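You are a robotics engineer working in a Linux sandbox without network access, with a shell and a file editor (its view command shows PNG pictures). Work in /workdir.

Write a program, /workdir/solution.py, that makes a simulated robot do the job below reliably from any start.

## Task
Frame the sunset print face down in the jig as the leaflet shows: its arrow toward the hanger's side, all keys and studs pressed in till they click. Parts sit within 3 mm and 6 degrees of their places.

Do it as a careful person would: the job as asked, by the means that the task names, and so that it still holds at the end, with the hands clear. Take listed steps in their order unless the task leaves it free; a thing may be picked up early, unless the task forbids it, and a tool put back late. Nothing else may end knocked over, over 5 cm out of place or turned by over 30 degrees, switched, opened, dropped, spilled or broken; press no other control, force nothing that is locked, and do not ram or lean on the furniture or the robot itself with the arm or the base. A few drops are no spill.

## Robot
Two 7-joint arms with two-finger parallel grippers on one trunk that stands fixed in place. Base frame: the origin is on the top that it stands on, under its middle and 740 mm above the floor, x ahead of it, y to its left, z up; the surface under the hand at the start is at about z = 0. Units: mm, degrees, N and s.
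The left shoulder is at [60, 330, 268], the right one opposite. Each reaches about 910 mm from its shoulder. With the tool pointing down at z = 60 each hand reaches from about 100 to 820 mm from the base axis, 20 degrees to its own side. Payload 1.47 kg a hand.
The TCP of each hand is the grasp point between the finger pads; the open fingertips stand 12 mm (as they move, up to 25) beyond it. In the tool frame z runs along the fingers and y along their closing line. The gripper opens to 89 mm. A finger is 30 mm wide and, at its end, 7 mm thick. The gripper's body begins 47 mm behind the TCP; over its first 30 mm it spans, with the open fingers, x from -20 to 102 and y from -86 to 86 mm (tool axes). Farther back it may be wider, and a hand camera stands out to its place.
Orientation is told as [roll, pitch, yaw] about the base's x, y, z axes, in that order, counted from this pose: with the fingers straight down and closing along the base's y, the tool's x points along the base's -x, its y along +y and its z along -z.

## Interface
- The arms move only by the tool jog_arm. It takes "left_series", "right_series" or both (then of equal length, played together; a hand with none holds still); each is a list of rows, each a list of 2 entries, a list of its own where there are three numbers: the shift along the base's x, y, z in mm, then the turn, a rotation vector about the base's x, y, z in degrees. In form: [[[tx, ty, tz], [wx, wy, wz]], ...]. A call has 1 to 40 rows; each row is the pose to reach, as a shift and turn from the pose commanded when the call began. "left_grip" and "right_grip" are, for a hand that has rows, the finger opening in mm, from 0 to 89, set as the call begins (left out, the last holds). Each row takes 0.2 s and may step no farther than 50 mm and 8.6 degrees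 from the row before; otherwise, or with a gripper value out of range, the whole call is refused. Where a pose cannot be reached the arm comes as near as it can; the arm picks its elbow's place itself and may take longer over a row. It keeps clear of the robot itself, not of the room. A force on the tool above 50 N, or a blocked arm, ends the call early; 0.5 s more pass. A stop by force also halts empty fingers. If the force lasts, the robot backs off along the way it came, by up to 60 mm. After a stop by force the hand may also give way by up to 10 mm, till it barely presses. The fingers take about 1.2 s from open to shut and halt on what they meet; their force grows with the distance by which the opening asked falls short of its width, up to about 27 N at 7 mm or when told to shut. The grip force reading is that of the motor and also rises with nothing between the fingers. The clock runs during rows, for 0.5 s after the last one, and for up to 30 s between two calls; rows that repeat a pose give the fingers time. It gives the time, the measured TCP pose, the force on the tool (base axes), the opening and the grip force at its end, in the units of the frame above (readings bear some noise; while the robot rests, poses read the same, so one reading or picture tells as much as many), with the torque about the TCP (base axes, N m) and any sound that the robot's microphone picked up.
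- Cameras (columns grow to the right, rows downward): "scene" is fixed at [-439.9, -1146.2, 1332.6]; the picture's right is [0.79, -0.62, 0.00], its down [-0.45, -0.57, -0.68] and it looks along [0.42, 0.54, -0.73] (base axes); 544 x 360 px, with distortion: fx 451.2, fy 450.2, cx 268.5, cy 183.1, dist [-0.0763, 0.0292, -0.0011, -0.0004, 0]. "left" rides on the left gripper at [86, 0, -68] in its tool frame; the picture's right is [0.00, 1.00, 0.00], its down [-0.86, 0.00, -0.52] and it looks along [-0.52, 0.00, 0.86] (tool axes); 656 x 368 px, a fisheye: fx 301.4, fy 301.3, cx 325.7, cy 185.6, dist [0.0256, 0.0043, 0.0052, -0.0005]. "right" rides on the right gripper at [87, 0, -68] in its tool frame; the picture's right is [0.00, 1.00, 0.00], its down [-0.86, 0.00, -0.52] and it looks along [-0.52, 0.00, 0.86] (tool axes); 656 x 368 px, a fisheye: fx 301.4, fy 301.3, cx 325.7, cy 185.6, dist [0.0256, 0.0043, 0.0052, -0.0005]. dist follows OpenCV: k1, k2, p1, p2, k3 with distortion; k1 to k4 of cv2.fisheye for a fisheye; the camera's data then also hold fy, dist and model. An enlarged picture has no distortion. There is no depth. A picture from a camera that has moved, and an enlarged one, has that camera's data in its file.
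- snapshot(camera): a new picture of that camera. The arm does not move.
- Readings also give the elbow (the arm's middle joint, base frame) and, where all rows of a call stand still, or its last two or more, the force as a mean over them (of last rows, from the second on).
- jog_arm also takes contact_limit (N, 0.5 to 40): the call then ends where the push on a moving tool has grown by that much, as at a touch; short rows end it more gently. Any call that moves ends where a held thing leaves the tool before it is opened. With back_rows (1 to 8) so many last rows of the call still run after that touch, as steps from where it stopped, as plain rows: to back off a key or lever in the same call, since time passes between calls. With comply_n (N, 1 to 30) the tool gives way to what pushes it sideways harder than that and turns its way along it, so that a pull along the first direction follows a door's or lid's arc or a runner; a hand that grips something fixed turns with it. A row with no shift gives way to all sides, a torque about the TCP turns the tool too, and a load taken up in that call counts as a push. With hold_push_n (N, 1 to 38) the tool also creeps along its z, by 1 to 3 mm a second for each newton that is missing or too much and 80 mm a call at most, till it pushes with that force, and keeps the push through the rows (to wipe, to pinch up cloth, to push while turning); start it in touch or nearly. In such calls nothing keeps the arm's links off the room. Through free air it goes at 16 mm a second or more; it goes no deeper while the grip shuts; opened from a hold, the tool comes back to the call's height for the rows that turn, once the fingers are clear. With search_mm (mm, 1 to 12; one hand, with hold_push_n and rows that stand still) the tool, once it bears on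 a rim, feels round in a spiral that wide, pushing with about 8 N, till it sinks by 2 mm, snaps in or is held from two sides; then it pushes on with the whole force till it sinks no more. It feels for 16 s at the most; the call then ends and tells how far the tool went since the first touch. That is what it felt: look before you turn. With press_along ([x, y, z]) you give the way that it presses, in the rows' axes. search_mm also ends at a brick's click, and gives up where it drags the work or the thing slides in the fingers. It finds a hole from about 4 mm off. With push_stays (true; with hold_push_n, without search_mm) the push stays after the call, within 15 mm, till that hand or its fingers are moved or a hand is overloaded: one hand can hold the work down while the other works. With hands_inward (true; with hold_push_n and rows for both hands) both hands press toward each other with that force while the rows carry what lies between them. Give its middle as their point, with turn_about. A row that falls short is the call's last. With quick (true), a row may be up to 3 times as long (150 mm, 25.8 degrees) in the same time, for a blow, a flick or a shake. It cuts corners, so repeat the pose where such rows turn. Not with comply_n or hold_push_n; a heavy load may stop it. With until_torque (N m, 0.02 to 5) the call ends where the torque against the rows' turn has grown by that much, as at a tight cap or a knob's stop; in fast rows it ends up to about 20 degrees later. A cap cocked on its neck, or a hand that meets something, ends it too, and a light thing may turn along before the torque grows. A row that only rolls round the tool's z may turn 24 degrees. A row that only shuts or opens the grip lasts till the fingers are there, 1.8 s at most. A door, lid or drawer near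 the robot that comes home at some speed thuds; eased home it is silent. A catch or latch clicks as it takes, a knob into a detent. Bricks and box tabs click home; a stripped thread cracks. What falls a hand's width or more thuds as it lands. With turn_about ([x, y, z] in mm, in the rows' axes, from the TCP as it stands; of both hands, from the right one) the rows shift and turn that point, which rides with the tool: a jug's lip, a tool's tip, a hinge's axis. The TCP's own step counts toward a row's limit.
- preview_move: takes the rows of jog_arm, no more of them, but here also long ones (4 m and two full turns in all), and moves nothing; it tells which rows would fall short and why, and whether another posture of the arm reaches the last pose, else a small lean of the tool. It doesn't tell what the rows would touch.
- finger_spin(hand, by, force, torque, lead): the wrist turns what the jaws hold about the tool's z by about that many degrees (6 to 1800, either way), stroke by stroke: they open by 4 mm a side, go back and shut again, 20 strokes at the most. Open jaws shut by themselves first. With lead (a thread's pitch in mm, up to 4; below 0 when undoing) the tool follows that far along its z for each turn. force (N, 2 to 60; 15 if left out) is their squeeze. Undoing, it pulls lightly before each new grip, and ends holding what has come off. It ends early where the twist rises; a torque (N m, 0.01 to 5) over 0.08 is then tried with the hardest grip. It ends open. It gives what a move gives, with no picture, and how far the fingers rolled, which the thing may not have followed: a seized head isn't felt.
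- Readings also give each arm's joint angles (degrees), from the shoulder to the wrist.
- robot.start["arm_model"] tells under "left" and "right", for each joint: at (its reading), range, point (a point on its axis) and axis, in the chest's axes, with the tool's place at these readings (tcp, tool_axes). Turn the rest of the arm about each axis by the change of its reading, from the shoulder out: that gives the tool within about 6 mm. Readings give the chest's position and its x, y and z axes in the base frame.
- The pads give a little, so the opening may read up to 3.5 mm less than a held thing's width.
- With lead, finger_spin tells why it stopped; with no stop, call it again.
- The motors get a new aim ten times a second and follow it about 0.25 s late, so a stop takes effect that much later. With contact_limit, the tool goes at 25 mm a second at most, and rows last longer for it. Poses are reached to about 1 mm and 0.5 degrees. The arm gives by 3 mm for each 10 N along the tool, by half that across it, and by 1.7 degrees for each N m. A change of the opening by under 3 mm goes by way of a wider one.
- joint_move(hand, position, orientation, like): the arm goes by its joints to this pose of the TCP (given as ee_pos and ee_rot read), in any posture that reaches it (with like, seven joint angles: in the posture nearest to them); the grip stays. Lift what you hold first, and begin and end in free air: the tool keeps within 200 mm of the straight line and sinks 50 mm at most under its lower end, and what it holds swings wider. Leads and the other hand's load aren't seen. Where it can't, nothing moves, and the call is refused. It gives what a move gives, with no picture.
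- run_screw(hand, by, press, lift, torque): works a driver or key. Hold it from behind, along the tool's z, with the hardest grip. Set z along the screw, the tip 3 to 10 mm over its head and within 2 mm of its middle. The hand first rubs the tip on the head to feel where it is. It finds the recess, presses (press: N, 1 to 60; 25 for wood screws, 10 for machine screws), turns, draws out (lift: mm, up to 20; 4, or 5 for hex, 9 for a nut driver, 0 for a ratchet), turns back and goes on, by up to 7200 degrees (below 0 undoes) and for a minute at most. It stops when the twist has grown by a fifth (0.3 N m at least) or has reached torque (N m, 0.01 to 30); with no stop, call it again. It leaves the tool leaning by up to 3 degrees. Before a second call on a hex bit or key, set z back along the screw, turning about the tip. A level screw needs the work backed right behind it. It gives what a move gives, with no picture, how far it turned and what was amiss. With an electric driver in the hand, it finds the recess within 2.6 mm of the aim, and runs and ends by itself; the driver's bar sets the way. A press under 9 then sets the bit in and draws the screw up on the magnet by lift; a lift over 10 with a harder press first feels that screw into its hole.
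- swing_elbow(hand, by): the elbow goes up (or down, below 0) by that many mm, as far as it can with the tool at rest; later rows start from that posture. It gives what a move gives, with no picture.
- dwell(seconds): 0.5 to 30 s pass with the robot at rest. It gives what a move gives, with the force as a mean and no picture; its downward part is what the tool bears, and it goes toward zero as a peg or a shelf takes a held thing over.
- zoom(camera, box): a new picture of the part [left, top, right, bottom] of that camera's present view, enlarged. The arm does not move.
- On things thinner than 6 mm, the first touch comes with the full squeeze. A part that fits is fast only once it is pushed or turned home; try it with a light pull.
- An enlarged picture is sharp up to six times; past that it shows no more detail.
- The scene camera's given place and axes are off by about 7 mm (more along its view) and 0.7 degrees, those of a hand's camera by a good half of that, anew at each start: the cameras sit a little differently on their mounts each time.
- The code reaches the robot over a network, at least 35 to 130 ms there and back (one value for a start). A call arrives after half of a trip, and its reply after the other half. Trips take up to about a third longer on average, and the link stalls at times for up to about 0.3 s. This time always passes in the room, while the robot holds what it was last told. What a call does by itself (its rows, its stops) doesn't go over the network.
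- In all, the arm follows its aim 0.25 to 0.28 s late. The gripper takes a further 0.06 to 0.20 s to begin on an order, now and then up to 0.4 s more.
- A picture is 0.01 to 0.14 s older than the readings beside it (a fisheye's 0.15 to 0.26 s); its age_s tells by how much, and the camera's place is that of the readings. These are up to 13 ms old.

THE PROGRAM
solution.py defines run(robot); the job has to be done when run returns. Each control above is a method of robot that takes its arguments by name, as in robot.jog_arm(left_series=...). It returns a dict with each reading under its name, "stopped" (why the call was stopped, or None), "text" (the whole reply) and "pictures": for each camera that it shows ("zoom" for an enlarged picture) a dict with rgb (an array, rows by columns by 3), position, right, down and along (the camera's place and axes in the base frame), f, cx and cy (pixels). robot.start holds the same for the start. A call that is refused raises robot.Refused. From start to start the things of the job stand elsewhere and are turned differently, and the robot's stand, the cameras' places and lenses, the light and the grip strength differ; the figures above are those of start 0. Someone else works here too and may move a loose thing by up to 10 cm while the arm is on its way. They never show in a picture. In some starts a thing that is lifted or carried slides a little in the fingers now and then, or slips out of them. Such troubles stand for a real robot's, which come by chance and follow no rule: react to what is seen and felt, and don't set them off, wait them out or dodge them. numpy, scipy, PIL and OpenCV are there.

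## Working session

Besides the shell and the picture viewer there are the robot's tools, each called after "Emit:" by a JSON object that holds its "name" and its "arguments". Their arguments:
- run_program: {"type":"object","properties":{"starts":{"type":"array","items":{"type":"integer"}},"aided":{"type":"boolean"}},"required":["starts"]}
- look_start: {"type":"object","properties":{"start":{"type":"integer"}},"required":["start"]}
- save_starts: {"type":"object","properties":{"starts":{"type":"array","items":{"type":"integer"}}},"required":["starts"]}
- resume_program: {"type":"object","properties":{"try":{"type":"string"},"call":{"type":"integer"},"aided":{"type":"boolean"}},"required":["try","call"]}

Start 0 reads:
t: 0.0
left_ee_pos: [533.8, 14.5, 285.5]
left_ee_rot: [0.0, 0.0, 0.0]
left_force: [1.3, -0.2, -0.4]
left_moment: [0.0, 0.03, 0.01]
left_opening: 88.8
left_grasp_force: 0.0
left_joint angles: [12.3, 20.1, 26.7, 83.8, -9.1, 78.3, -140.6]
left_elbow: [196.9, 274.7, 527.6]
right_ee_pos: [444.8, -418.7, 263.3]
right_ee_rot: [0.0, 0.0, 0.0]
right_force: [-0.2, -0.2, -0.4]
right_moment: [-0.01, 0.0, -0.02]
right_opening: 88.6
right_grasp_force: 0.1
right_joint angles: [-68.3, -24.6, 47.8, 126.5, 18.9, 71.5, 150.6]
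right_elbow: [61.3, -233.1, 548.3]
chest position: [0.0, 0.1, 268.0]
chest axes: [[1.0, 0.0, 0.0], [0.0, 1.0, 0.0], [0.0, 0.0, 1.0]]
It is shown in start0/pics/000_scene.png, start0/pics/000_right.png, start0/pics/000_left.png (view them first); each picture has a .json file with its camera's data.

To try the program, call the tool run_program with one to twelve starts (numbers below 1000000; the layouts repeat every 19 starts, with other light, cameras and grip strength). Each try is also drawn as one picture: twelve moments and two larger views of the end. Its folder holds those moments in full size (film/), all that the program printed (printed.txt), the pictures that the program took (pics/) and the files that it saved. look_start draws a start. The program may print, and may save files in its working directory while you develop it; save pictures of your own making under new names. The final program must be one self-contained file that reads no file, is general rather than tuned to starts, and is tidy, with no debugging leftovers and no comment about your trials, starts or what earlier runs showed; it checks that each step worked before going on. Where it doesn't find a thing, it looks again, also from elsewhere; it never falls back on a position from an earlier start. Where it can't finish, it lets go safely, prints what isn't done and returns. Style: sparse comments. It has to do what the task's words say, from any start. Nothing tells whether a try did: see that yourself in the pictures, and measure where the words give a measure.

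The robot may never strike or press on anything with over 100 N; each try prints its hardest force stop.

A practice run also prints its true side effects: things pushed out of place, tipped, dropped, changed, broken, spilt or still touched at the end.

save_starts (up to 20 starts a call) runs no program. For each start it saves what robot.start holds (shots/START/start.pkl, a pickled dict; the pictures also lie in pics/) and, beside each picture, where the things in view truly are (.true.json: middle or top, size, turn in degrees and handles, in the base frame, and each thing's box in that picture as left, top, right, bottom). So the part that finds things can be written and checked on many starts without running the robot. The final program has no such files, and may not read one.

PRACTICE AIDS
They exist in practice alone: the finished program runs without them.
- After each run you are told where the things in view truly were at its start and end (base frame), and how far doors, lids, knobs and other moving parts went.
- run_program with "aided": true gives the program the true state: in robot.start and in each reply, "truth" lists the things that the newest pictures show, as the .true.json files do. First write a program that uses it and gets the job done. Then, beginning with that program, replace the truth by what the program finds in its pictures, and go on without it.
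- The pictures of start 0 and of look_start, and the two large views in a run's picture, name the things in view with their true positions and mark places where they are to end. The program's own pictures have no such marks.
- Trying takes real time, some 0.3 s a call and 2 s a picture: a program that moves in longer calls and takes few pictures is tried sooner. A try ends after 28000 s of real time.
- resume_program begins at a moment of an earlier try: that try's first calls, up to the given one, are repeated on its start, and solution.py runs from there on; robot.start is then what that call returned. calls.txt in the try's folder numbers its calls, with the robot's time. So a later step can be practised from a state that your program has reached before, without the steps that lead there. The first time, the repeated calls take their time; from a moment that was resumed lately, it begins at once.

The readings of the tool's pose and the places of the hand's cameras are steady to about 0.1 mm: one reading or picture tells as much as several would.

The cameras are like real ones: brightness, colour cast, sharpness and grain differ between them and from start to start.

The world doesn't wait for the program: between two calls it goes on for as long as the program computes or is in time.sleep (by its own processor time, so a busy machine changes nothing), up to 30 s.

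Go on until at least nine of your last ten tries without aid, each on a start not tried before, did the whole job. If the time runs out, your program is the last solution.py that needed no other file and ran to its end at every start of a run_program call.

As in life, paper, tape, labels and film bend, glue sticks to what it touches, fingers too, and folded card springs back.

```bash
cd /workdir; ls -laR . | head -50; cat start0/pics/*.json; nproc; free -g
```

```text
.:
total 16
drwxr-xr-x  4 agent agent 4096 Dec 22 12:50 .
drwxr-xr-x 22 root  root  4096 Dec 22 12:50 ..
drwxr-xr-x  2 agent agent 4096 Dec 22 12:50 pics
drwxr-xr-x  3 agent agent 4096 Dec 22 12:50 start0

./pics:
total 8
drwxr-xr-x 2 agent agent 4096 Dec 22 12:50 .
drwxr-xr-x 4 agent agent 4096 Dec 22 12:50 ..

./start0:
total 12
drwxr-xr-x 3 agent agent 4096 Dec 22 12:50 .
drwxr-xr-x 4 agent agent 4096 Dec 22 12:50 ..
drwxr-xr-x 2 agent agent 4096 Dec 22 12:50 pics

./start0/pics:
total 932
drwxr-xr-x 2 agent agent   4096 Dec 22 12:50 .
drwxr-xr-x 3 agent agent   4096 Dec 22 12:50 ..
-rw-r--r-- 1 agent agent    268 Jan  1  1970 000_left.json
-rw-r--r-- 1 agent agent 318451 Jan  1  1970 000_left.png
-rw-r--r-- 1 agent agent    270 Jan  1  1970 000_right.json
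-rw-r--r-- 1 agent agent 301302 Jan  1  1970 000_right.png
-rw-r--r-- 1 agent agent    276 Jan  1  1970 000_scene.json
-rw-r--r-- 1 agent agent 309475 Jan  1  1970 000_scene.png
{"position": [447.8, 14.9, 353.9], "right": [-0.0015, 1.0, -0.0013], "down": [0.8562, 0.002, 0.5166], "along": [0.5166, -0.0003, -0.8562], "f": 301.4, "cx": 325.7, "cy": 185.6, "fy": 301.3, "dist": [0.0256, 0.0043, 0.0052, -0.0005], "model": "fisheye", "age_s": 0.222}{"position": [358.8, -418.9, 331.5], "right": [-0.0011, 1.0, -0.0018], "down": [0.8557, 0.0019, 0.5175], "along": [0.5175, -0.001, -0.8557], "f": 301.4, "cx": 325.7, "cy": 185.6, "fy": 301.3, "dist": [0.0256, 0.0043, 0.0052, -0.0005], "model": "fisheye", "age_s": 0.243}{"position": [-439.9, -1146.2, 1332.6], "right": [0.7872, -0.6167, 0.0], "down": [-0.4502, -0.5746, -0.6834], "along": [0.4215, 0.538, -0.73], "f": 451.2, "cx": 268.5, "cy": 183.1, "fy": 450.2, "dist": [-0.0763, 0.0292, -0.0011, -0.0004, 0], "model": "radial", "age_s": 0.024}2
               total        used        free      shared  buff/cache   available
Mem:               3           0           3           0           0           3
Swap:              0           0           0
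```

View /workdir/start0/pics/000_scene.png

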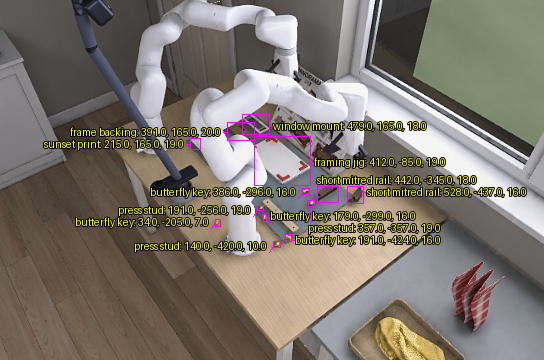

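View /workdir/start0/pics/000_right.png

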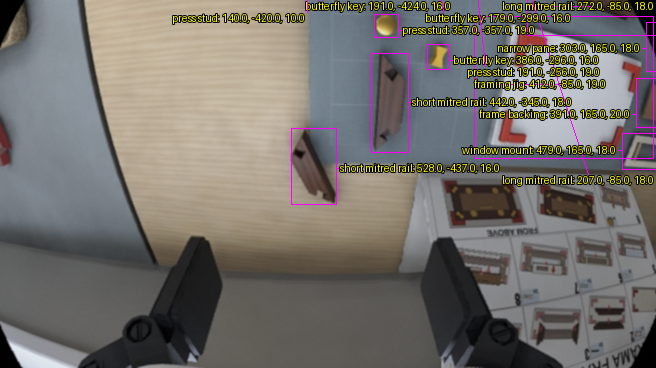

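View /workdir/start0/pics/000_left.png

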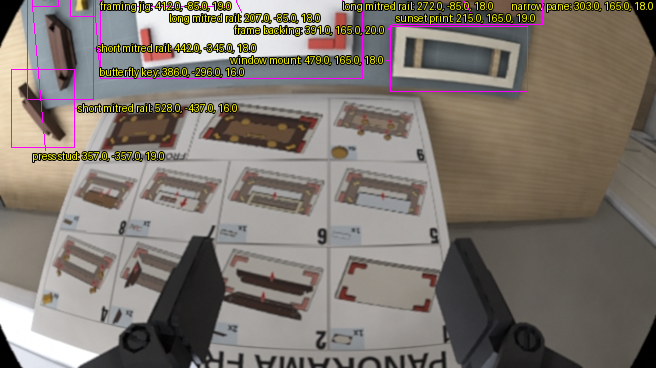

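Emit:
{"name": "save_starts", "arguments": {"starts": [0,1,2,3,4,5,6,7,8,9,10,11,12,13,14,15,16,17,18]}}

```text
shots/0: start.pkl, pics/000_scene.true.json, pics/000_right.true.json, pics/000_left.true.json
shots/1: start.pkl, pics/000_scene.true.json, pics/000_right.true.json, pics/000_left.true.json
shots/2: start.pkl, pics/000_scene.true.json, pics/000_right.true.json, pics/000_left.true.json
shots/3: start.pkl, pics/000_scene.true.json, pics/000_right.true.json, pics/000_left.true.json
shots/4: start.pkl, pics/000_scene.true.json, pics/000_right.true.json, pics/000_left.true.json
shots/5: start.pkl, pics/000_scene.true.json, pics/000_right.true.json, pics/000_left.true.json
shots/6: start.pkl, pics/000_scene.true.json, pics/000_right.true.json, pics/000_left.true.json
shots/7: start.pkl, pics/000_scene.true.json, pics/000_right.true.json, pics/000_left.true.json
shots/8: start.pkl, pics/000_scene.true.json, pics/000_right.true.json, pics/000_left.true.json
shots/9: start.pkl, pics/000_scene.true.json, pics/000_right.true.json, pics/000_left.true.json
shots/10: start.pkl, pics/000_scene.true.json, pics/000_right.true.json, pics/000_left.true.json
shots/11: start.pkl, pics/000_scene.true.json, pics/000_right.true.json, pics/000_left.true.json
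shots/12: start.pkl, pics/000_scene.true.json, pics/000_right.true.json, pics/000_left.true.json
shots/13: start.pkl, pics/000_scene.true.json, pics/000_right.true.json, pics/000_left.true.json
shots/14: start.pkl, pics/000_scene.true.json, pics/000_right.true.json, pics/000_left.true.json
shots/15: start.pkl, pics/000_scene.true.json, pics/000_right.true.json, pics/000_left.true.json
shots/16: start.pkl, pics/000_scene.true.json, pics/000_right.true.json, pics/000_left.true.json
shots/17: start.pkl, pics/000_scene.true.json, pics/000_right.true.json, pics/000_left.true.json
shots/18: start.pkl, pics/000_scene.true.json, pics/000_right.true.json, pics/000_left.true.json
```

```bash
cd /workdir; ls -R shots | head -40; cat shots/0/pics/*scene.true.json; python3 -c "
import pickle
d=pickle.load(open('shots/0/start.pkl','rb'))
for k,v in d.items():
    if k!='pictures': print(k,v)
print({k:(v if k!='rgb' else v.shape) for k,v in d['pictures']['left'].items()})
"; python3 -V; pip list 2>/dev/null
```

```text
shots:
0
1
10
11
12
13
14
15
16
17
18
2
3
4
5
6
7
8
9

shots/0:
pics
start.pkl

shots/0/pics:
000_left.json
000_left.png
000_left.true.json
000_right.json
000_right.png
000_right.true.json
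000_scene.json
000_scene.png
000_scene.true.json

shots/1:
pics
start.pkl

{"time_s": 0.0, "things": [{"name": "framing jig", "centre": [412.0, -85.0, 19.0], "size": [250.0, 150.0, 19.0], "yaw": -90.0, "tilt": 0, "foot_top_z": [9.0, 28.0], "box": [254, 136, 310, 185]}, {"name": "long mitred rail", "centre": [272.0, -85.0, 18.0], "size": [210.0, 31.0, 18.0], "yaw": -90.0, "tilt": 0, "foot_top_z": [9.0, 27.0]}, {"name": "short mitred rail", "centre": [528.0, -437.0, 16.0], "size": [110.0, 31.0, 18.0], "yaw": -160.0, "tilt": 16, "foot_top_z": [-6.0, 39.0], "box": [347, 186, 363, 203]}, {"name": "long mitred rail", "centre": [207.0, -85.0, 18.0], "size": [210.0, 31.0, 18.0], "yaw": -90.0, "tilt": 0, "foot_top_z": [9.0, 27.0]}, {"name": "short mitred rail", "centre": [442.0, -345.0, 18.0], "size": [110.0, 31.0, 18.0], "yaw": 0.0, "tilt": 0, "foot_top_z": [9.0, 27.0], "box": [317, 186, 338, 202]}, {"name": "narrow pane", "centre": [303.0, 165.0, 18.0], "size": [156.0, 56.0, 2.0], "yaw": -90.0, "tilt": 0, "foot_top_z": [17.0, 19.0]}, {"name": "window mount", "centre": [479.0, 165.0, 18.0], "size": [156.0, 56.0, 3.0], "yaw": -90.0, "tilt": 0, "foot_top_z": [17.0, 20.0], "box": [242, 114, 269, 134]}, {"name": "sunset print", "centre": [215.0, 165.0, 19.0], "size": [156.0, 56.0, 3.0], "yaw": -90.0, "tilt": 0, "foot_top_z": [17.0, 20.0], "box": [190, 138, 200, 149]}, {"name": "frame backing", "centre": [391.0, 165.0, 20.0], "size": [156.0, 56.0, 6.0], "yaw": -90.0, "tilt": 0, "foot_top_z": [17.0, 23.0], "box": [227, 122, 254, 140]}, {"name": "butterfly key", "centre": [191.0, -424.0, 16.0], "size": [25.0, 25.0, 13.0], "yaw": 67.0, "tilt": 0, "foot_top_z": [9.0, 22.0], "box": [285, 234, 291, 241]}, {"name": "butterfly key", "centre": [179.0, -299.0, 16.0], "size": [25.0, 25.0, 13.0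], "yaw": -171.0, "tilt": 0, "foot_top_z": [9.0, 22.0], "box": [263, 214, 266, 221]}, {"name": "butterfly key", "centre": [34.0, -205.0, 7.0], "size": [25.0, 25.0, 13.0], "yaw": 172.0, "tilt": 0, "foot_top_z": [0.0, 13.0], "box": [215, 219, 220, 226]}, {"name": "butterfly key", "centre": [386.0, -296.0, 16.0], "size": [25.0, 25.0, 13.0], "yaw": -55.0, "tilt": 0, "foot_top_z": [9.0, 22.0], "box": [302, 188, 309, 194]}, {"name": "press stud", "centre": [140.0, -420.0, 10.0], "size": [22.0, 22.0, 20.0], "yaw": 144.0, "tilt": 0, "foot_top_z": [0.0, 21.0], "box": [273, 241, 280, 247]}, {"name": "press stud", "centre": [357.0, -357.0, 19.0], "size": [22.0, 22.0, 20.0], "yaw": 102.0, "tilt": 0, "foot_top_z": [9.0, 30.0], "box": [308, 200, 314, 206]}, {"name": "press stud", "centre": [191.0, -256.0, 19.0], "size": [22.0, 22.0, 20.0], "yaw": -7.0, "tilt": 0, "foot_top_z": [9.0, 30.0], "box": [257, 205, 263, 210]}]}stopped None
text t: 0.0
left_ee_pos: [533.8, 14.5, 285.5]
left_ee_rot: [0.0, 0.0, 0.0]
left_force: [1.3, -0.2, -0.4]
left_moment: [0.0, 0.03, 0.01]
left_opening: 88.8
left_grasp_force: 0.0
left_joint angles: [12.3, 20.1, 26.7, 83.8, -9.1, 78.3, -140.6]
left_elbow: [196.9, 274.7, 527.6]
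right_ee_pos: [444.8, -418.7, 263.3]
right_ee_rot: [0.0, 0.0, 0.0]
right_force: [-0.2, -0.2, -0.4]
right_moment: [-0.01, 0.0, -0.02]
right_opening: 88.6
right_grasp_force: 0.1
right_joint angles: [-68.3, -24.6, 47.8, 126.5, 18.9, 71.5, 150.6]
right_elbow: [61.3, -233.1, 548.3]
chest position: [0.0, 0.1, 268.0]
chest axes: [[1.0, 0.0, 0.0], [0.0, 1.0, 0.0], [0.0, 0.0, 1.0]]
t 0.0
left_ee_pos [533.8, 14.5, 285.5]
left_ee_rot [0.0, 0.0, 0.0]
left_force [1.3, -0.2, -0.4]
left_moment [0.0, 0.03, 0.01]
left_opening 88.8
left_grasp_force 0.0
left_joint angles [12.3, 20.1, 26.7, 83.8, -9.1, 78.3, -140.6]
left_elbow [196.9, 274.7, 527.6]
right_ee_pos [444.8, -418.7, 263.3]
right_ee_rot [0.0, 0.0, 0.0]
right_force [-0.2, -0.2, -0.4]
right_moment [-0.01, 0.0, -0.02]
right_opening 88.6
right_grasp_force 0.1
right_joint angles [-68.3, -24.6, 47.8, 126.5, 18.9, 71.5, 150.6]
right_elbow [61.3, -233.1, 548.3]
chest position [0.0, 0.1, 268.0]
chest axes [[1.0, 0.0, 0.0], [0.0, 1.0, 0.0], [0.0, 0.0, 1.0]]
arm_model {'left': {'at': [12.27, 20.08, 26.69, 83.78, -9.06, 78.28, -140.59], 'range': [[-175.0, 175.0], [-116.0, 118.0], [-175.0, 175.0], [-3.0, 181.0], [-175.0, 175.0], [-95.0, 178.0], [-175.0, 175.0]], 'point': [[60.0, 330.0, 0.0], [60.0, 330.0, 0.0], [158.3, 308.6, 275.2], [196.3, 276.2, 259.1], [475.2, 62.9, 264.5], [475.2, 62.9, 264.5], [533.9, 14.6, 167.5]], 'axis': [[0.0, 0.0, -1.0], [0.2126, 0.9771, 0.0], [-0.3355, 0.073, -0.9392], [0.6022, 0.7833, -0.1543], [-0.7565, 0.6216, 0.2031], [0.6348, 0.7726, 0.0], [0.0, -0.0001, 1.0]], 'slides': [False, False, False, False, False, False, False], 'tcp': [533.9, 14.6, 17.7], 'tool_axes': [[-1.0, 0.0, 0.0], [0.0, 1.0, 0.0001], [0.0, 0.0001, -1.0]]}, 'right': {'at': [-68.27, -24.58, 47.78, 126.55, 18.94, 71.46, 150.6], 'range': [[-175.0,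 175.0], [-116.0, 118.0], [-175.0, 175.0], [-3.0, 181.0], [-175.0, 175.0], [-95.0, 178.0], [-175.0, 175.0]], 'point': [[60.0, -330.0, 0.0], [60.0, -330.0, 0.0], [14.9, -216.8, 266.5], [62.9, -232.2, 281.2], [378.4, -381.2, 242.1], [378.4, -381.2, 242.1], [444.7, -418.6, 145.2]], 'axis': [[0.0, 0.0, 1.0], [0.929, 0.3702, 0.0], [-0.154, 0.3864, 0.9094], [0.3749, 0.8744, -0.3081], [0.8261, -0.4659, -0.317], [0.4912, 0.8711, -0.0002], [0.0008, -0.0007, -1.0]], 'slides': [False, False, False, False, False, False, False], 'tcp': [444.8, -418.7, -4.6], 'tool_axes': [[-1.0, 0.0003, -0.0008], [0.0003, 1.0, -0.0007], [0.0008, -0.0007, -1.0]]}}
{'position': array([447.8,  14.9, 353.9]), 'right': array([-0.0015,  1.    , -0.0013]), 'down': array([0.8562, 0.002 , 0.5166]), 'along': array([ 5.166e-01, -3.000e-04, -8.562e-01]), 'f': 301.4, 'cx': 325.7, 'cy': 185.6, 'fy': 301.3, 'dist': array([ 0.0256,  0.0043,  0.0052, -0.0005]), 'model': 'fisheye', 'age_s': 0.222, 'rgb': (368, 656, 3)}
Python 3.13.15
```

```bash
cd /workdir; python3 -c "
from PIL import Image
W=Image.new('RGB',(544*3,360*3))
for s in range(9):
    W.paste(Image.open(f'shots/{s}/pics/000_scene.png'),(544*(s%3),360*(s//3)))
W.save('/tmp/a.png')
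"
```

```text
(no output)
```

View /tmp/a.png

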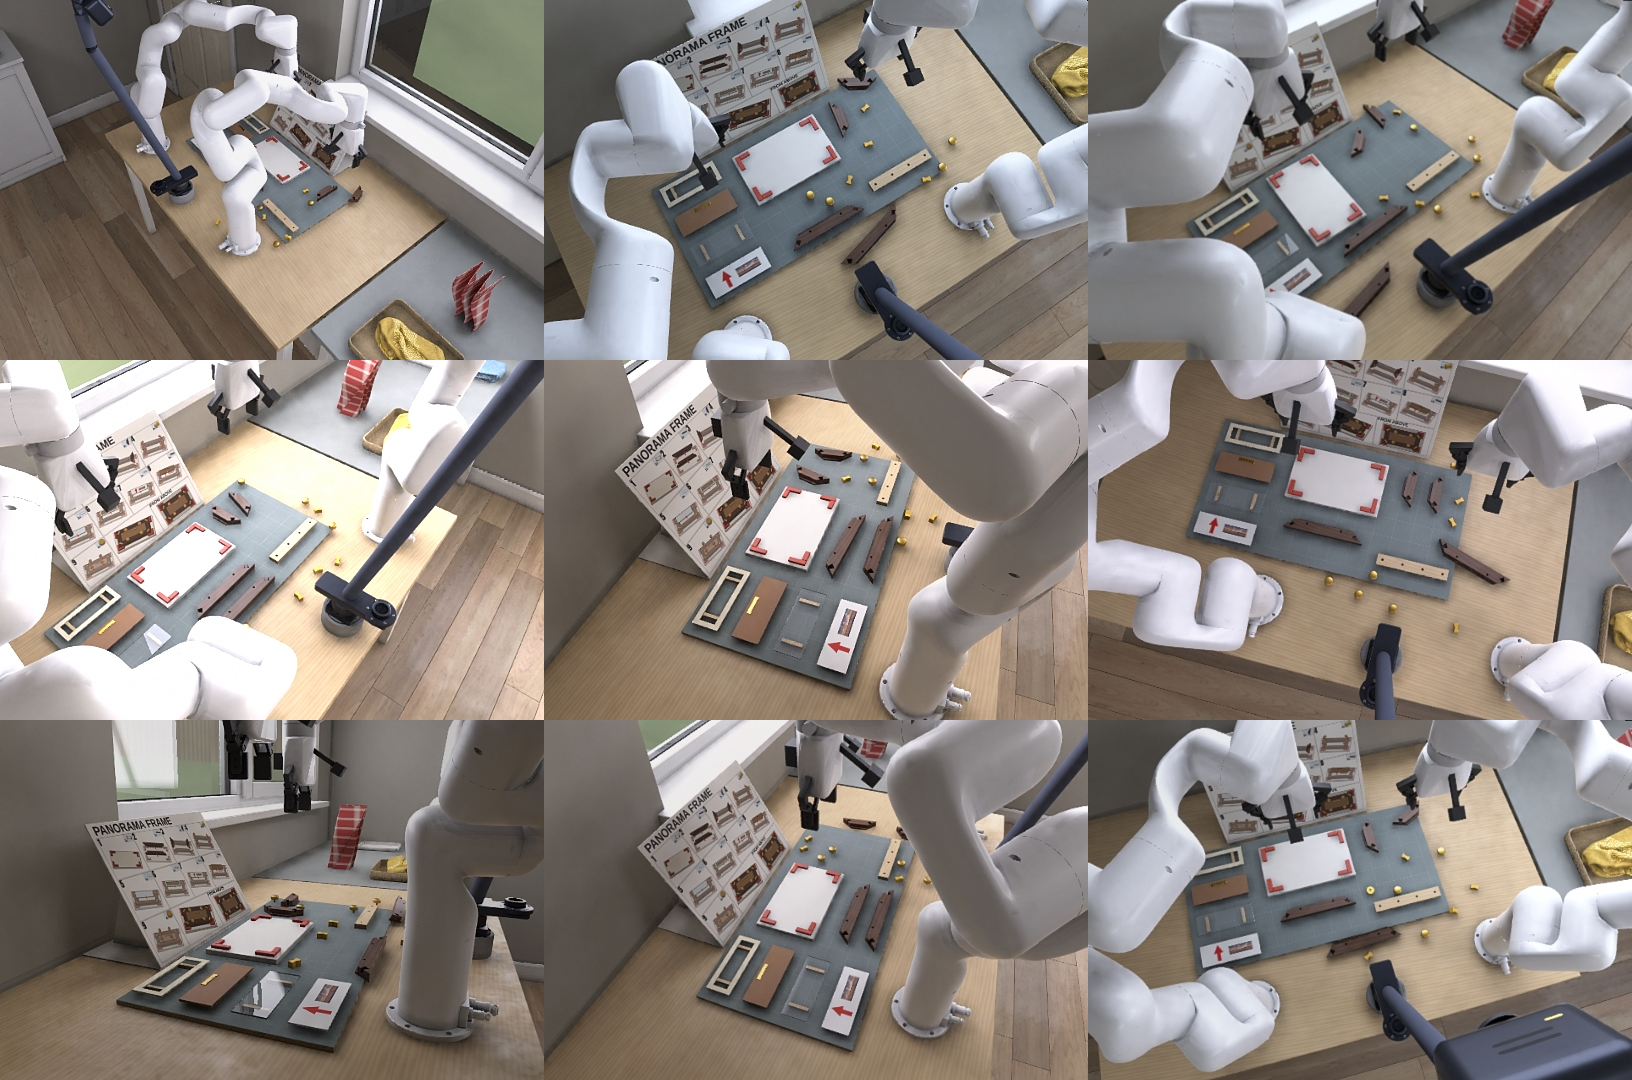

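```bash
cd /workdir; python3 -c "
import json,pickle
ab={'butterfly key':'K','frame backing':'B','framing jig':'J','long mitred rail':'L','short mitred rail':'S','narrow pane':'G','press stud':'st','sunset print':'P','window mount':'M'}
for s in range(8,19):
    T={}
    for c in ['scene','left','right']:
        for t in json.load(open(f'shots/{s}/pics/000_{c}.true.json'))['things']:
            T[(t['name'],tuple(t['centre']))]=t
    print('==',s, '; '.join('%s %d %d %d y%d%s'%(ab.get(T[k]['name'],T[k]['name']),*T[k]['centre'],T[k]['yaw'],' T%d'%T[k]['tilt'] if T[k]['tilt'] else '') for k in sorted(T)))
"
python3 -c "
from PIL import Image
W=Image.new('RGB',(544*3,360*4))
for s in range(10):
    W.paste(Image.open(f'shots/{s+9}/pics/000_scene.png'),(544*(s%3),360*(s//3)))
W.save('/tmp/a.png')
"
```

```text
== 8 K 110 16 7 y-108; K 169 -242 11 y18 T37; K 221 -321 7 y19; K 353 -159 16 y-1; B 391 365 20 y-90; J 412 115 19 y-90; L 154 20 14 y-87 T19; L 272 115 18 y-90; G 303 365 18 y-90; st 127 -145 10 y26; st 262 -108 19 y-63; st 346 -264 10 y130; S 442 -75 18 y0; S 478 -210 18 y118; P 215 365 19 y-90; M 479 365 18 y-90
== 9 K 127 -79 16 y-18; K 131 -125 16 y160; K 257 -299 7 y-52 T90; K 392 -247 16 y-39; B 341 315 20 y-90; J 362 65 19 y-90; L 157 65 18 y-90; L 222 65 18 y-90; G 253 315 18 y-90; st 77 -221 10 y-156; st 111 113 10 y-169; st 338 -242 19 y34; S 392 -125 18 y0; S 458 -271 18 y-87; P 165 315 19 y-90; M 429 315 18 y-90
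== 10 K 125 -59 7 y-164; K 195 -101 16 y-78; K 383 -301 7 y-34; K 582 -179 7 y-103; B 391 315 20 y-90; J 412 65 19 y-90; L 207 65 18 y-90; L 269 66 18 y-98; G 303 315 18 y-90; st 164 33 10 y-155; st 208 -299 10 y156; st 250 -333 10 y66; S 422 -197 18 y-33; S 442 -124 18 y0; P 215 315 19 y-90; M 479 315 18 y-90
== 11 K 106 -62 7 y-102; K 165 -204 12 y-62 T45; K 269 60 16 y-172; K 429 -226 16 y-67; B 391 365 20 y-90; J 412 115 19 y-90; L 207 115 18 y-90; L 270 -121 18 y86; G 303 365 18 y-90; st 114 56 10 y23; st 188 -159 19 y93; st 477 -213 19 y29; S 366 -334 9 y4; S 463 -64 18 y164; P 215 365 19 y-90; M 479 365 18 y-90
== 12 K 118 -163 7 y-16; K 118 8 7 y-180; K 278 -43 16 y173; K 472 -334 16 y105; B 391 265 20 y-90; J 412 15 19 y-90; L 179 -302 18 y106; L 195 84 18 y166; G 303 265 18 y-90; st 291 -329 19 y2; st 349 -371 10 y166; st 392 -373 10 y72; S 409 -184 18 y51; S 529 -255 17 y-144 T13; P 215 265 19 y-90; M 479 265 18 y-90
== 13 K 66 -90 7 y116; K 173 -299 7 y-148; K 191 -82 16 y-36; K 266 -145 16 y163; B 391 315 20 y-90; J 412 65 19 y-90; L 115 162 9 y-98; L 207 65 18 y-90; G 303 315 18 y-90; st 175 -237 19 y-158; st 338 -320 10 y-91; st 418 -298 10 y5; S 442 -125 18 y0; S 477 -218 18 y-97; P 215 315 19 y-90; M 479 315 18 y-90
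== 14 K 98 -36 7 y-90; K 216 -298 7 y6; K 287 -271 7 y-19; K 301 -132 16 y-118; B 391 365 20 y-90; J 412 115 19 y-90; L 185 -2 18 y92; L 272 115 18 y-90; G 303 365 18 y-90; st 107 179 10 y164; st 179 134 19 y38; st 410 -240 10 y-136; S 365 -49 18 y-7; S 382 -336 9 y79; P 215 365 19 y-90; M 479 365 18 y-90
== 15 K 128 68 7 y161; K 309 -147 16 y-53; K 325 -87 16 y-10; K 417 -318 7 y138; B 391 365 20 y-90; J 412 115 19 y-90; L 71 -156 9 y38; L 207 115 18 y-90; G 303 365 18 y-90; st 230 -234 19 y128; st 282 60 19 y172; st 406 -227 19 y98; S 406 -87 18 y-127; S 492 -194 18 y3; P 215 365 19 y-90; M 479 365 18 y-90
== 16 K 159 19 7 y-72; K 178 -44 16 y-118; K 277 -141 16 y-81; K 278 -63 16 y108; B 391 365 20 y-90; J 412 115 19 y-90; L 207 115 18 y-90; L 272 115 18 y-90; G 303 365 18 y-90; st 228 -291 10 y113; st 277 -23 19 y5; st 504 -210 19 y-75; S 361 -202 18 y56; S 442 -74 18 y0; P 215 365 19 y-90; M 479 365 18 y-90
== 17 K 152 -184 7 y-67; K 277 -58 16 y-55; K 304 -177 7 y164; K 511 -188 7 y-167; B 391 465 20 y-90; J 427 227 19 y85; L 207 215 18 y-90; L 272 215 18 y-90; G 303 465 18 y-90; st 143 29 10 y-46; st 155 170 10 y-171; st 288 12 19 y60; S 442 25 18 y0; S 446 -86 18 y-144; P 215 465 19 y-90; M 479 465 18 y-90
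== 18 K 154 -256 7 y65 T90; K 240 -329 7 y-168; K 272 -196 16 y-17; K 487 -336 7 y-54; B 391 315 20 y-90; J 412 65 19 y-90; L 115 -141 14 y140 T4; L 177 21 18 y-180; G 303 315 18 y-90; st 294 -312 10 y141; st 420 -240 19 y-20; st 526 -240 10 y142; S 442 -194 18 y0; S 442 -124 18 y0; P 215 315 19 y-90; M 479 315 18 y-90
```

View /tmp/a.png

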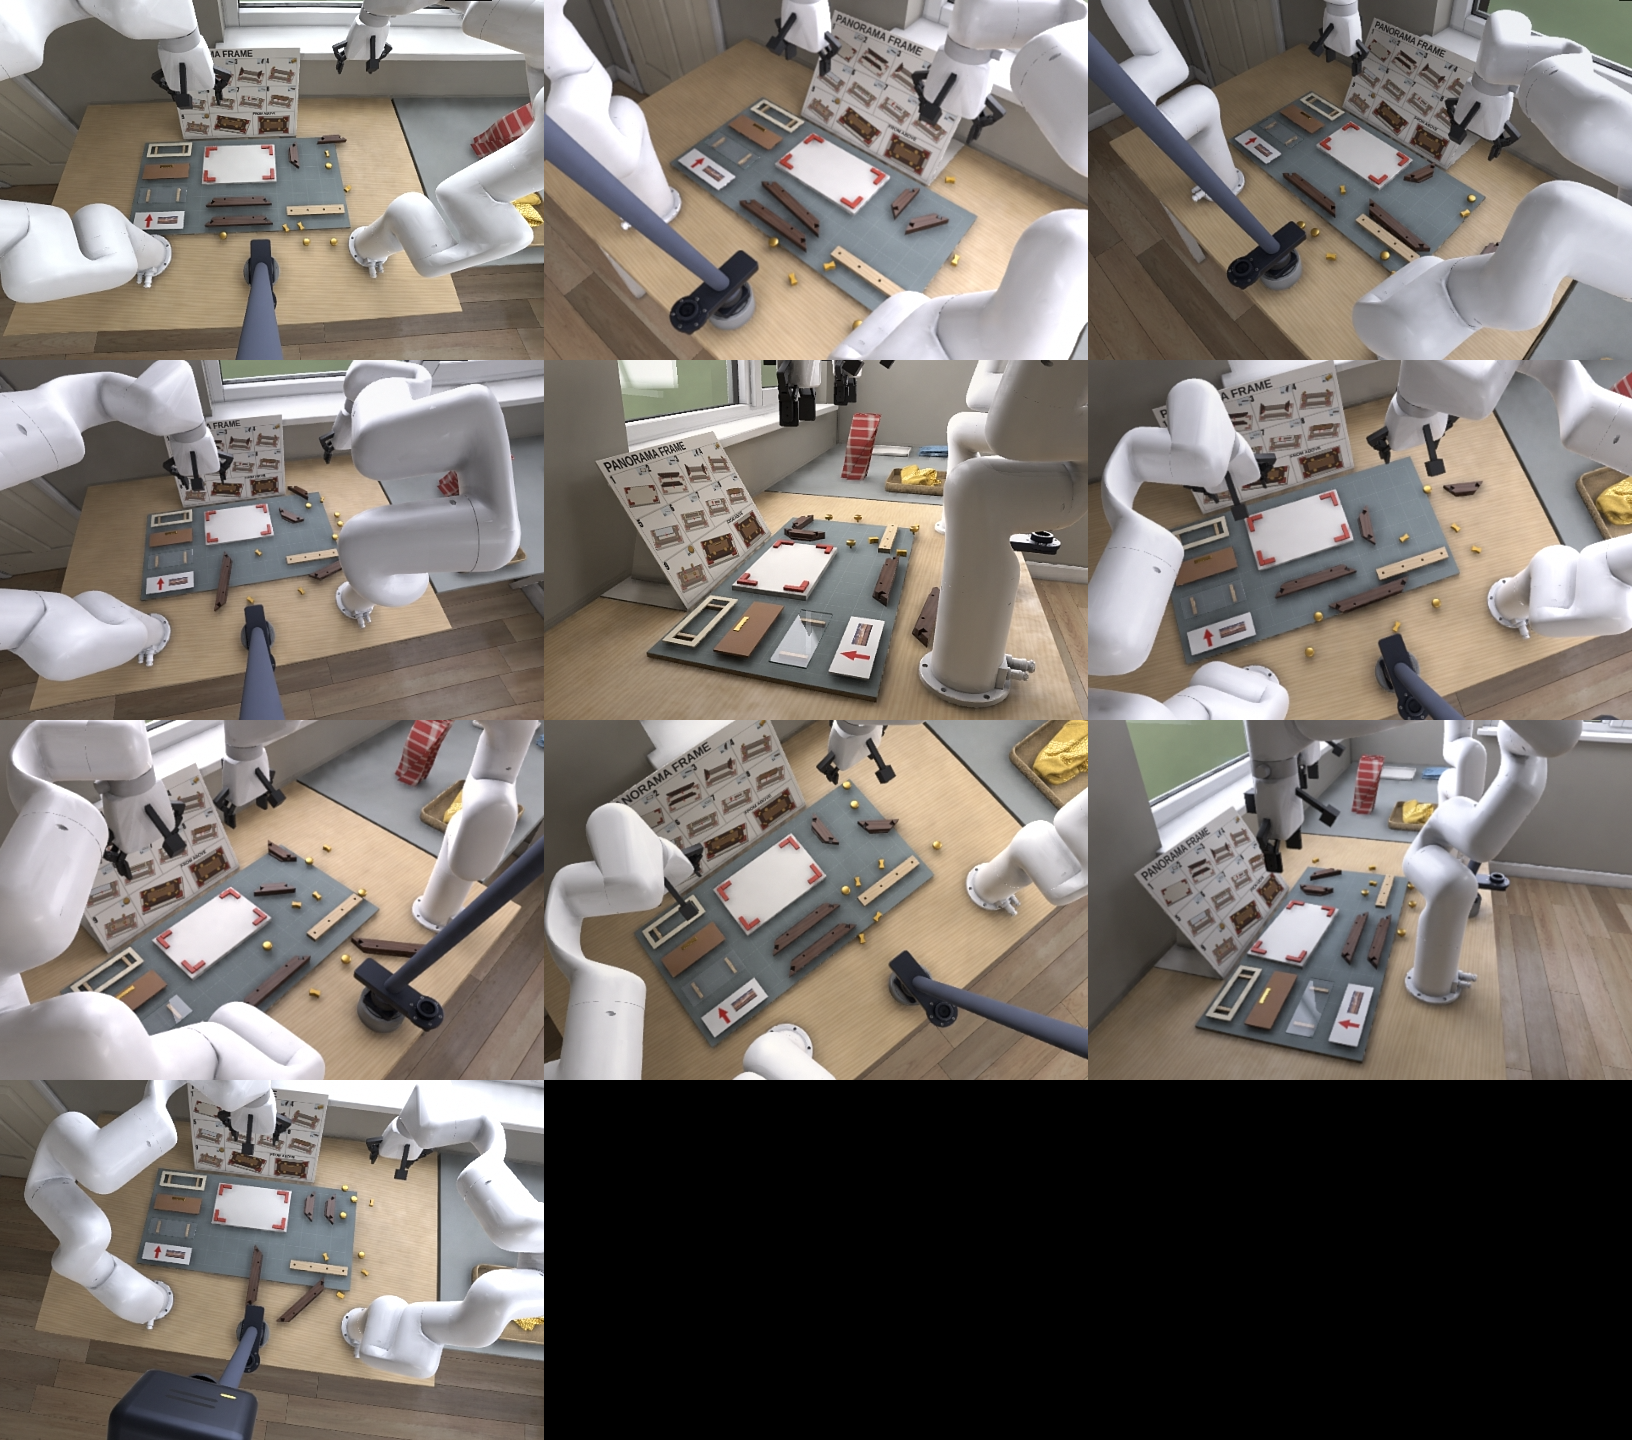

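```bash
mkdir -p /workdir/dev; cd /workdir; cat > dev/lib0.py <<'EOF'
import numpy as np, cv2, pickle
from scipy.spatial.transform import Rotation as Rot
R0=np.diag([-1.,1,-1])
def rpy(r): return Rot.from_euler('xyz',r,degrees=True)
class Arm:
    def __init__(s,robot,side):
        s.r=robot; s.side=side; s.last=robot.start
        s.p=np.array(robot.start[side+'_ee_pos'],float); s.R=rpy(robot.start[side+'_ee_rot'])
    def go(s,p=None,rot=None,grip=None,step=45,astep=8,hold=0,**kw):
        p=s.p if p is None else np.array(p,float)
        R=s.R if rot is None else (rot if isinstance(rot,Rot) else rpy(rot))
        d=p-s.p; w=(R*s.R.inv()).as_rotvec(degrees=True)
        n=int(max(1,np.ceil(np.linalg.norm(d)/step),np.ceil(np.linalg.norm(w)/astep)))
        rows=[[list(d*(i+1)/n),list(w*(i+1)/n)] for i in range(n)]
        rows+=[rows[-1]]*hold
        a={s.side+'_series':rows}
        if grip is not None: a[s.side+'_grip']=grip
        r=s.r.jog_arm(**a,**kw); s.last=r
        s.p=p; s.R=R
        if r['stopped']:
            s.p=np.array(r[s.side+'_ee_pos'],float); s.R=rpy(r[s.side+'_ee_rot'])
        print(s.side,'go',np.round(p,1),'->',r[s.side+'_ee_pos'],r[s.side+'_ee_rot'],'F',r[s.side+'_force'],'open',r[s.side+'_opening'],'t',r['t'],r['stopped'])
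        return r
EOF
cat dev/lib0.py > solution.py; cat >> solution.py <<'EOF'
def run(robot):
    L=Arm(robot,'left'); R=Arm(robot,'right')
    print([ (t['name'],t['centre']) for t in robot.start['truth']] if isinstance(robot.start['truth'],list) else robot.start['truth'])
    r=R.go([400,-330,320])
    print(r['text']); print(r.keys(), r['pictures'].keys())
    r=L.go([400,15,250],[0,-25,0])
    print(r['text'])
    r=robot.snapshot(camera='left'); print(r['text']); print(r.keys())
    for x in (190,325):
        for y in (60,150,240):
            r=robot.zoom(camera='left',box=[x,y,x+150,y+100]); print(r['text'], {k:(v if k!='rgb' else v.shape) for k,v in r['pictures']['zoom'].items()})
EOF
```

```text
(no output)
```

Emit:
{"name": "run_program", "arguments": {"starts": [1], "aided": true}}

```text
start 1: the program ran to its end; ended at 4 s after 9 calls; force stops 0; side effects: none; picture: runs/002_start1/film.png
truly, at the start (base frame, mm): framing jig middle [412.0, 15.0, 19.0], turned -90.0 degrees; long mitred rail middle [119.0, -70.0, 9.0], turned 106.0 degrees; short mitred rail middle [437.0, -171.0, 18.0], turned 170.0 degrees; long mitred rail middle [207.0, 15.0, 18.0], turned -90.0 degrees; short mitred rail middle [502.0, -264.0, 18.0], turned 62.0 degrees; narrow pane middle [303.0, 265.0, 18.0], turned -90.0 degrees; window mount middle [479.0, 265.0, 18.0], turned -90.0 degrees; sunset print middle [215.0, 265.0, 19.0], turned -90.0 degrees; frame backing middle [391.0, 265.0, 20.0], turned -90.0 degrees; butterfly key middle [336.0, -194.0, 16.0], turned 31.0 degrees; butterfly key middle [175.0, -273.0, 16.0], turned 24.0 degrees; butterfly key middle [277.0, -98.0, 16.0], turned -91.0 degrees; butterfly key middle [428.0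, -243.0, 16.0], turned 58.0 degrees; press stud middle [180.0, -327.0, 19.0], turned 32.0 degrees; press stud middle [253.0, -23.0, 19.0], turned -7.0 degrees; press stud middle [293.0, 12.0, 19.0], turned 62.0 degrees
truly, at the end (base frame, mm): framing jig middle [412.0, 15.0, 19.0], turned -90.0 degrees; long mitred rail middle [119.0, -70.0, 9.0], turned 106.0 degrees; short mitred rail middle [437.0, -171.0, 18.0], turned 170.0 degrees; long mitred rail middle [207.0, 15.0, 18.0], turned -90.0 degrees; short mitred rail middle [502.0, -264.0, 18.0], turned 62.0 degrees; narrow pane middle [303.0, 265.0, 18.0], turned -90.0 degrees; window mount middle [479.0, 265.0, 18.0], turned -90.0 degrees; sunset print middle [215.0, 265.0, 19.0], turned -90.0 degrees; frame backing middle [391.0, 265.0, 20.0], turned -90.0 degrees; butterfly key middle [336.0, -194.0, 16.0], turned 31.0 degrees; butterfly key middle [175.0, -273.0, 16.0], turned 24.0 degrees; butterfly key middle [277.0, -98.0, 16.0], turned -91.0 degrees; butterfly key middle [428.0, -243.0, 16.0], turned 58.0 degrees; press stud middle [180.0, -327.0, 19.0], turned 32.0 degrees; press stud middle [253.0, -23.0, 19.0], turned -7.0 degrees; press stud middle [293.0, 12.0, 19.0], turned 62.0 degrees

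left_force: [-0.7, -0.8, -1.0]
left_moment: [0.03, 0.0, -0.01]
left_opening: 88.9
left_grasp_force: 0.1
left_joint angles: [42.0, -12.8, 7.1, 133.6, -24.6, 45.1, -115.2]
left_elbow: [46.4, 334.1, 565.2]
right_ee_pos: [399.0, -333.1, 322.3]
right_ee_rot: [0.0, 0.0, 0.0]
right_force: [0.0, 0.0, -0.5]
right_moment: [0.01, -0.02, 0.02]
right_opening: 88.7
right_grasp_force: 0.0
right_joint angles: [68.6, -47.4, -46.0, 125.0, -32.1, 91.7, -147.6]
right_elbow: [26.6, -523.0, 490.9]
left joints allow a turn about the tool's z of: [60.0, -340.0]
chest position: [0.0, 0.0, 268.1]
chest axes: [[1.0, 0.0, 0.0], [0.0, 1.0, 0.0], [0.0, 0.0, 1.0]]
taken
dict_keys(['stopped', 'text', 'taken', 'truth', 'pictures'])
3.89 times; it has an f, cx and cy of its own {'position': array([292.9,  15.7, 271.1]), 'right': array([ 7.0e-04,  1.0e+00, -2.5e-03]), 'down': array([0.5575, 0.0016, 0.8301]), 'along': array([ 0.8301, -0.002 , -0.5575]), 'f': 1171.8, 'cx': 597.2, 'cy': 654.5, 'age_s': 0.205, 'rgb': (656, 656, 3)}
4.06 times; it has an f, cx and cy of its own {'position': array([293. ,  15.9, 271.1]), 'right': array([ 7.0e-04,  1.0e+00, -2.9e-03]), 'down': array([0.5576, 0.002 , 0.8301]), 'along': array([ 0.8301, -0.0022, -0.5576]), 'f': 1223.6, 'cx': 596.8, 'cy': 263.6, 'age_s': 0.225, 'rgb': (656, 656, 3)}
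3.76 times; it has an f, cx and cy of its own {'position': array([293.1,  16. , 271. ]), 'right': array([ 5.0e-04,  1.0e+00, -3.1e-03]), 'down': array([0.5577, 0.0023, 0.83  ]), 'along': array([ 0.83  , -0.0022, -0.5577]), 'f': 1133.9, 'cx': 597.1, 'cy': -115.2, 'age_s': 0.235, 'rgb': (656, 656, 3)}
3.81 times; it has an f, cx and cy of its own {'position': array([292.8,  16.4, 270.9]), 'right': array([ 6.0e-04,  1.0e+00, -2.9e-03]), 'down': array([0.5582, 0.0021, 0.8297]), 'along': array([ 0.8297, -0.002 , -0.5582]), 'f': 1147.1, 'cx': 2.4, 'cy': 651.7, 'age_s': 0.221, 'rgb': (656, 656, 3)}
3.98 times; it has an f, cx and cy of its own {'position': array([292.8,  16.5, 270.9]), 'right': array([ 5.e-04,  1.e+00, -3.e-03]), 'down': array([0.5583, 0.0022, 0.8297]), 'along': array([ 0.8297, -0.002 , -0.5583]), 'f': 1199.6, 'cx': 2.5, 'cy': 264.1, 'age_s': 0.221, 'rgb': (656, 656, 3)}
3.68 times; it has an f, cx and cy of its own {'position': array([292.8,  16.5, 270.9]), 'right': array([ 4.e-04,  1.e+00, -3.e-03]), 'down': array([0.5583, 0.0023, 0.8297]), 'along': array([ 0.8297, -0.002 , -0.5583]), 'f': 1109.8, 'cx': 2.8, 'cy': -111.2, 'age_s': 0.231, 'rgb': (656, 656, 3)}
```

```bash
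cd /workdir; ls runs/002_start1/* | head -40; head -c 3500 runs/002_start1/printed.txt; cat runs/002_start1/calls.txt | cut -c1-200; cat > dev/mont.py <<'EOF'
import sys
from PIL import Image
# usage: mont.py out cols [rot] [scale] files...
out=sys.argv[1]; cols=int(sys.argv[2]); rot=int(sys.argv[3]); sc=float(sys.argv[4]); fs=sys.argv[5:]
ims=[Image.open(f).convert('RGB').rotate(rot,expand=True) for f in fs]
ims=[i.resize((int(i.width*sc),int(i.height*sc)),Image.LANCZOS) for i in ims]
w=max(i.width for i in ims); h=max(i.height for i in ims)
W=Image.new('RGB',(w*cols,h*((len(ims)+cols-1)//cols)))
for k,i in enumerate(ims): W.paste(i,(w*(k%cols),h*(k//cols)))
W.save(out)
EOF
P=runs/002_start1/pics; F=($(ls $P/*zoom*.png)); python3 dev/mont.py /tmp/a.png 2 180 1 ${F[5]} ${F[2]} ${F[4]} ${F[1]} 
```

```text
runs/002_start1/calls.txt
runs/002_start1/film.png
runs/002_start1/printed.txt
runs/002_start1/solution.py

runs/002_start1/film:
00_0s.png
01_0s.png
02_0s.png
03_0s.png
04_0s.png
05_0s.png
06_4s.png
07_4s.png
08_4s.png
09_4s.png
10_4s.png
11_4s.png

runs/002_start1/pics:
000_left.json
000_left.png
000_right.json
000_right.png
000_scene.json
000_scene.png
003_left.json
003_left.png
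004_zoom.json
004_zoom.png
005_zoom.json
005_zoom.png
006_zoom.json
006_zoom.png
007_zoom.json
007_zoom.png
008_zoom.json
008_zoom.png
009_zoom.json
009_zoom.png
[('framing jig', [412.0, 15.0, 19.0]), ('long mitred rail', [119.0, -70.0, 9.0]), ('short mitred rail', [437.0, -171.0, 18.0]), ('long mitred rail', [207.0, 15.0, 18.0]), ('short mitred rail', [502.0, -264.0, 18.0]), ('narrow pane', [303.0, 265.0, 18.0]), ('window mount', [479.0, 265.0, 18.0]), ('sunset print', [215.0, 265.0, 19.0]), ('frame backing', [391.0, 265.0, 20.0]), ('butterfly key', [336.0, -194.0, 16.0]), ('butterfly key', [175.0, -273.0, 16.0]), ('butterfly key', [277.0, -98.0, 16.0]), ('butterfly key', [428.0, -243.0, 16.0]), ('press stud', [180.0, -327.0, 19.0]), ('press stud', [253.0, -23.0, 19.0]), ('press stud', [293.0, 12.0, 19.0])]
right go [ 400. -330.  320.] -> [398.9, -333.7, 322.5] [0.2, -0.1, 0.0] F [0.4, 0.5, -1.3] open 88.7 t 1.2 None
t: 1.2
left_ee_pos: [422.8, 187.7, 307.9]
left_ee_rot: [0.0, 0.0, 0.0]
left_force: [0.2, 0.2, 0.7]
left_moment: [0.01, -0.01, 0.01]
left_opening: 88.9
left_grasp_force: 0.0
left_joint angles: [38.9, -18.0, -15.1, 121.4, -4.7, 76.0, -154.2]
left_elbow: [35.6, 364.8, 565.9]
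right_ee_pos: [398.9, -333.7, 322.5]
right_ee_rot: [0.2, -0.1, 0.0]
right_force: [0.4, 0.5, -1.3]
right_moment: [-0.05, 0.02, -0.01]
right_opening: 88.7
right_grasp_force: 0.1
right_joint angles: [68.5, -47.7, -46.1, 125.1, -32.1, 91.6, -147.7]
right_elbow: [21.8, -523.9, 492.2]
right joints allow a turn about the tool's z of: [360.0, -70.0]
chest position: [0.0, 0.0, 268.1]
chest axes: [[1.0, 0.0, 0.0], [0.0, 1.0, 0.0], [0.0, 0.0, 1.0]]
dict_keys(['stopped', 'text', 't', 'left_ee_pos', 'left_ee_rot', 'left_force', 'left_moment', 'left_opening', 'left_grasp_force', 'left_joint angles', 'left_elbow', 'right_ee_pos', 'right_ee_rot', 'right_force', 'right_moment', 'right_opening', 'right_grasp_force', 'right_joint angles', 'right_elbow', "right joints allow a turn about the tool's z of", 'chest position', 'chest axes', 'truth', 'pictures']) dict_keys([])
left go [400.  15. 250.] -> [400.3, 16.4, 245.8] [0.0, -24.9, 0.2] F [-0.7, -0.8, -1.0] open 88.9 t 2.8 None
t: 2.8
left_ee_pos: [400.3, 16.4, 245.8]
left_ee_rot: [0.0, -24.9, 0.2]
left_force: [-0.7, -0.8, -1.0]
left_moment: [0.03, 0.0, -0.01]
left_opening: 88.9
left_grasp_force: 0.1
left_joint angles: [42.0, -12.8, 7.1, 133.6, -24.6, 45.1, -115.2]
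left_elbow: [46.4, 334.1, 565.2]
right_ee_pos: [399.0, -333.1, 322.3]
right_ee_rot: [0.0, 0.0, 0.0]
right_force: [0.0, 0.0, -0.5]
right_moment: [0.01, -0.02, 0.02]
right_opening: 88.7
right_grasp_force: 0.0
right_joint angles: [68.6, -47.4, -46.0, 125.0, -32.1, 91.7, -147.6]
right_elbow: [26.6, -523.0, 490.9]
left joints allow a turn about the tool's z of: [60.0, -340.0]
chest position: [0.0, 0.0, 268.1]
chest axes: [[1.0, 0.0, 0.0], [0.0, 1.0, 0.0], [0.0, 0.0, 1.0]]
taken
dict_keys(['stopped', 'text', 'taken', 'truth', 'pictures'])
3.89 times; it has an f, cx and cy of its own {'position': array([292.9,  15.7, 271.1]), 'right': array([ 7.0e-04,  1.0e+00, -2.5e-03]), 'down': array([0.5575, 0.0016, 0.8301]), 'along': array([ 0.8301, -0.002 , -0.5575]), 'f': 1171.8, 'cx': 597.2, 'cy': 654.5, 'age_s': 0.205, 'rgb': (656, 656, 3)}
4.06 times; it has an f, cx and cy of its own {'position': array([293. ,  15.9, 271.1]), 'right': array([ 7.0e-04,  1.0e+00, -2.9e-03]), 'down': array([0.5576, 0.002 , 0.8301]), 'along': array([ 0.8301, -0.0022, -0.5576]), 'f': 1223.6, 'cx': 596.8, 'cy': 263.6, 'age_s': 0.225, 'rgb': (656, 656, 3)}
3.76 times; it has an f, cx and cy of its own {'position': array([293.1,  16. , 271. ]), 'right': array1 1.2 s jog_arm
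2 2.8 s jog_arm
3 2.9 s snapshot
4 2.9 s zoom
5 3.1 s zoom
6 3.2 s zoom
7 3.3 s zoom
8 3.4 s zoom
9 3.5 s zoom
```

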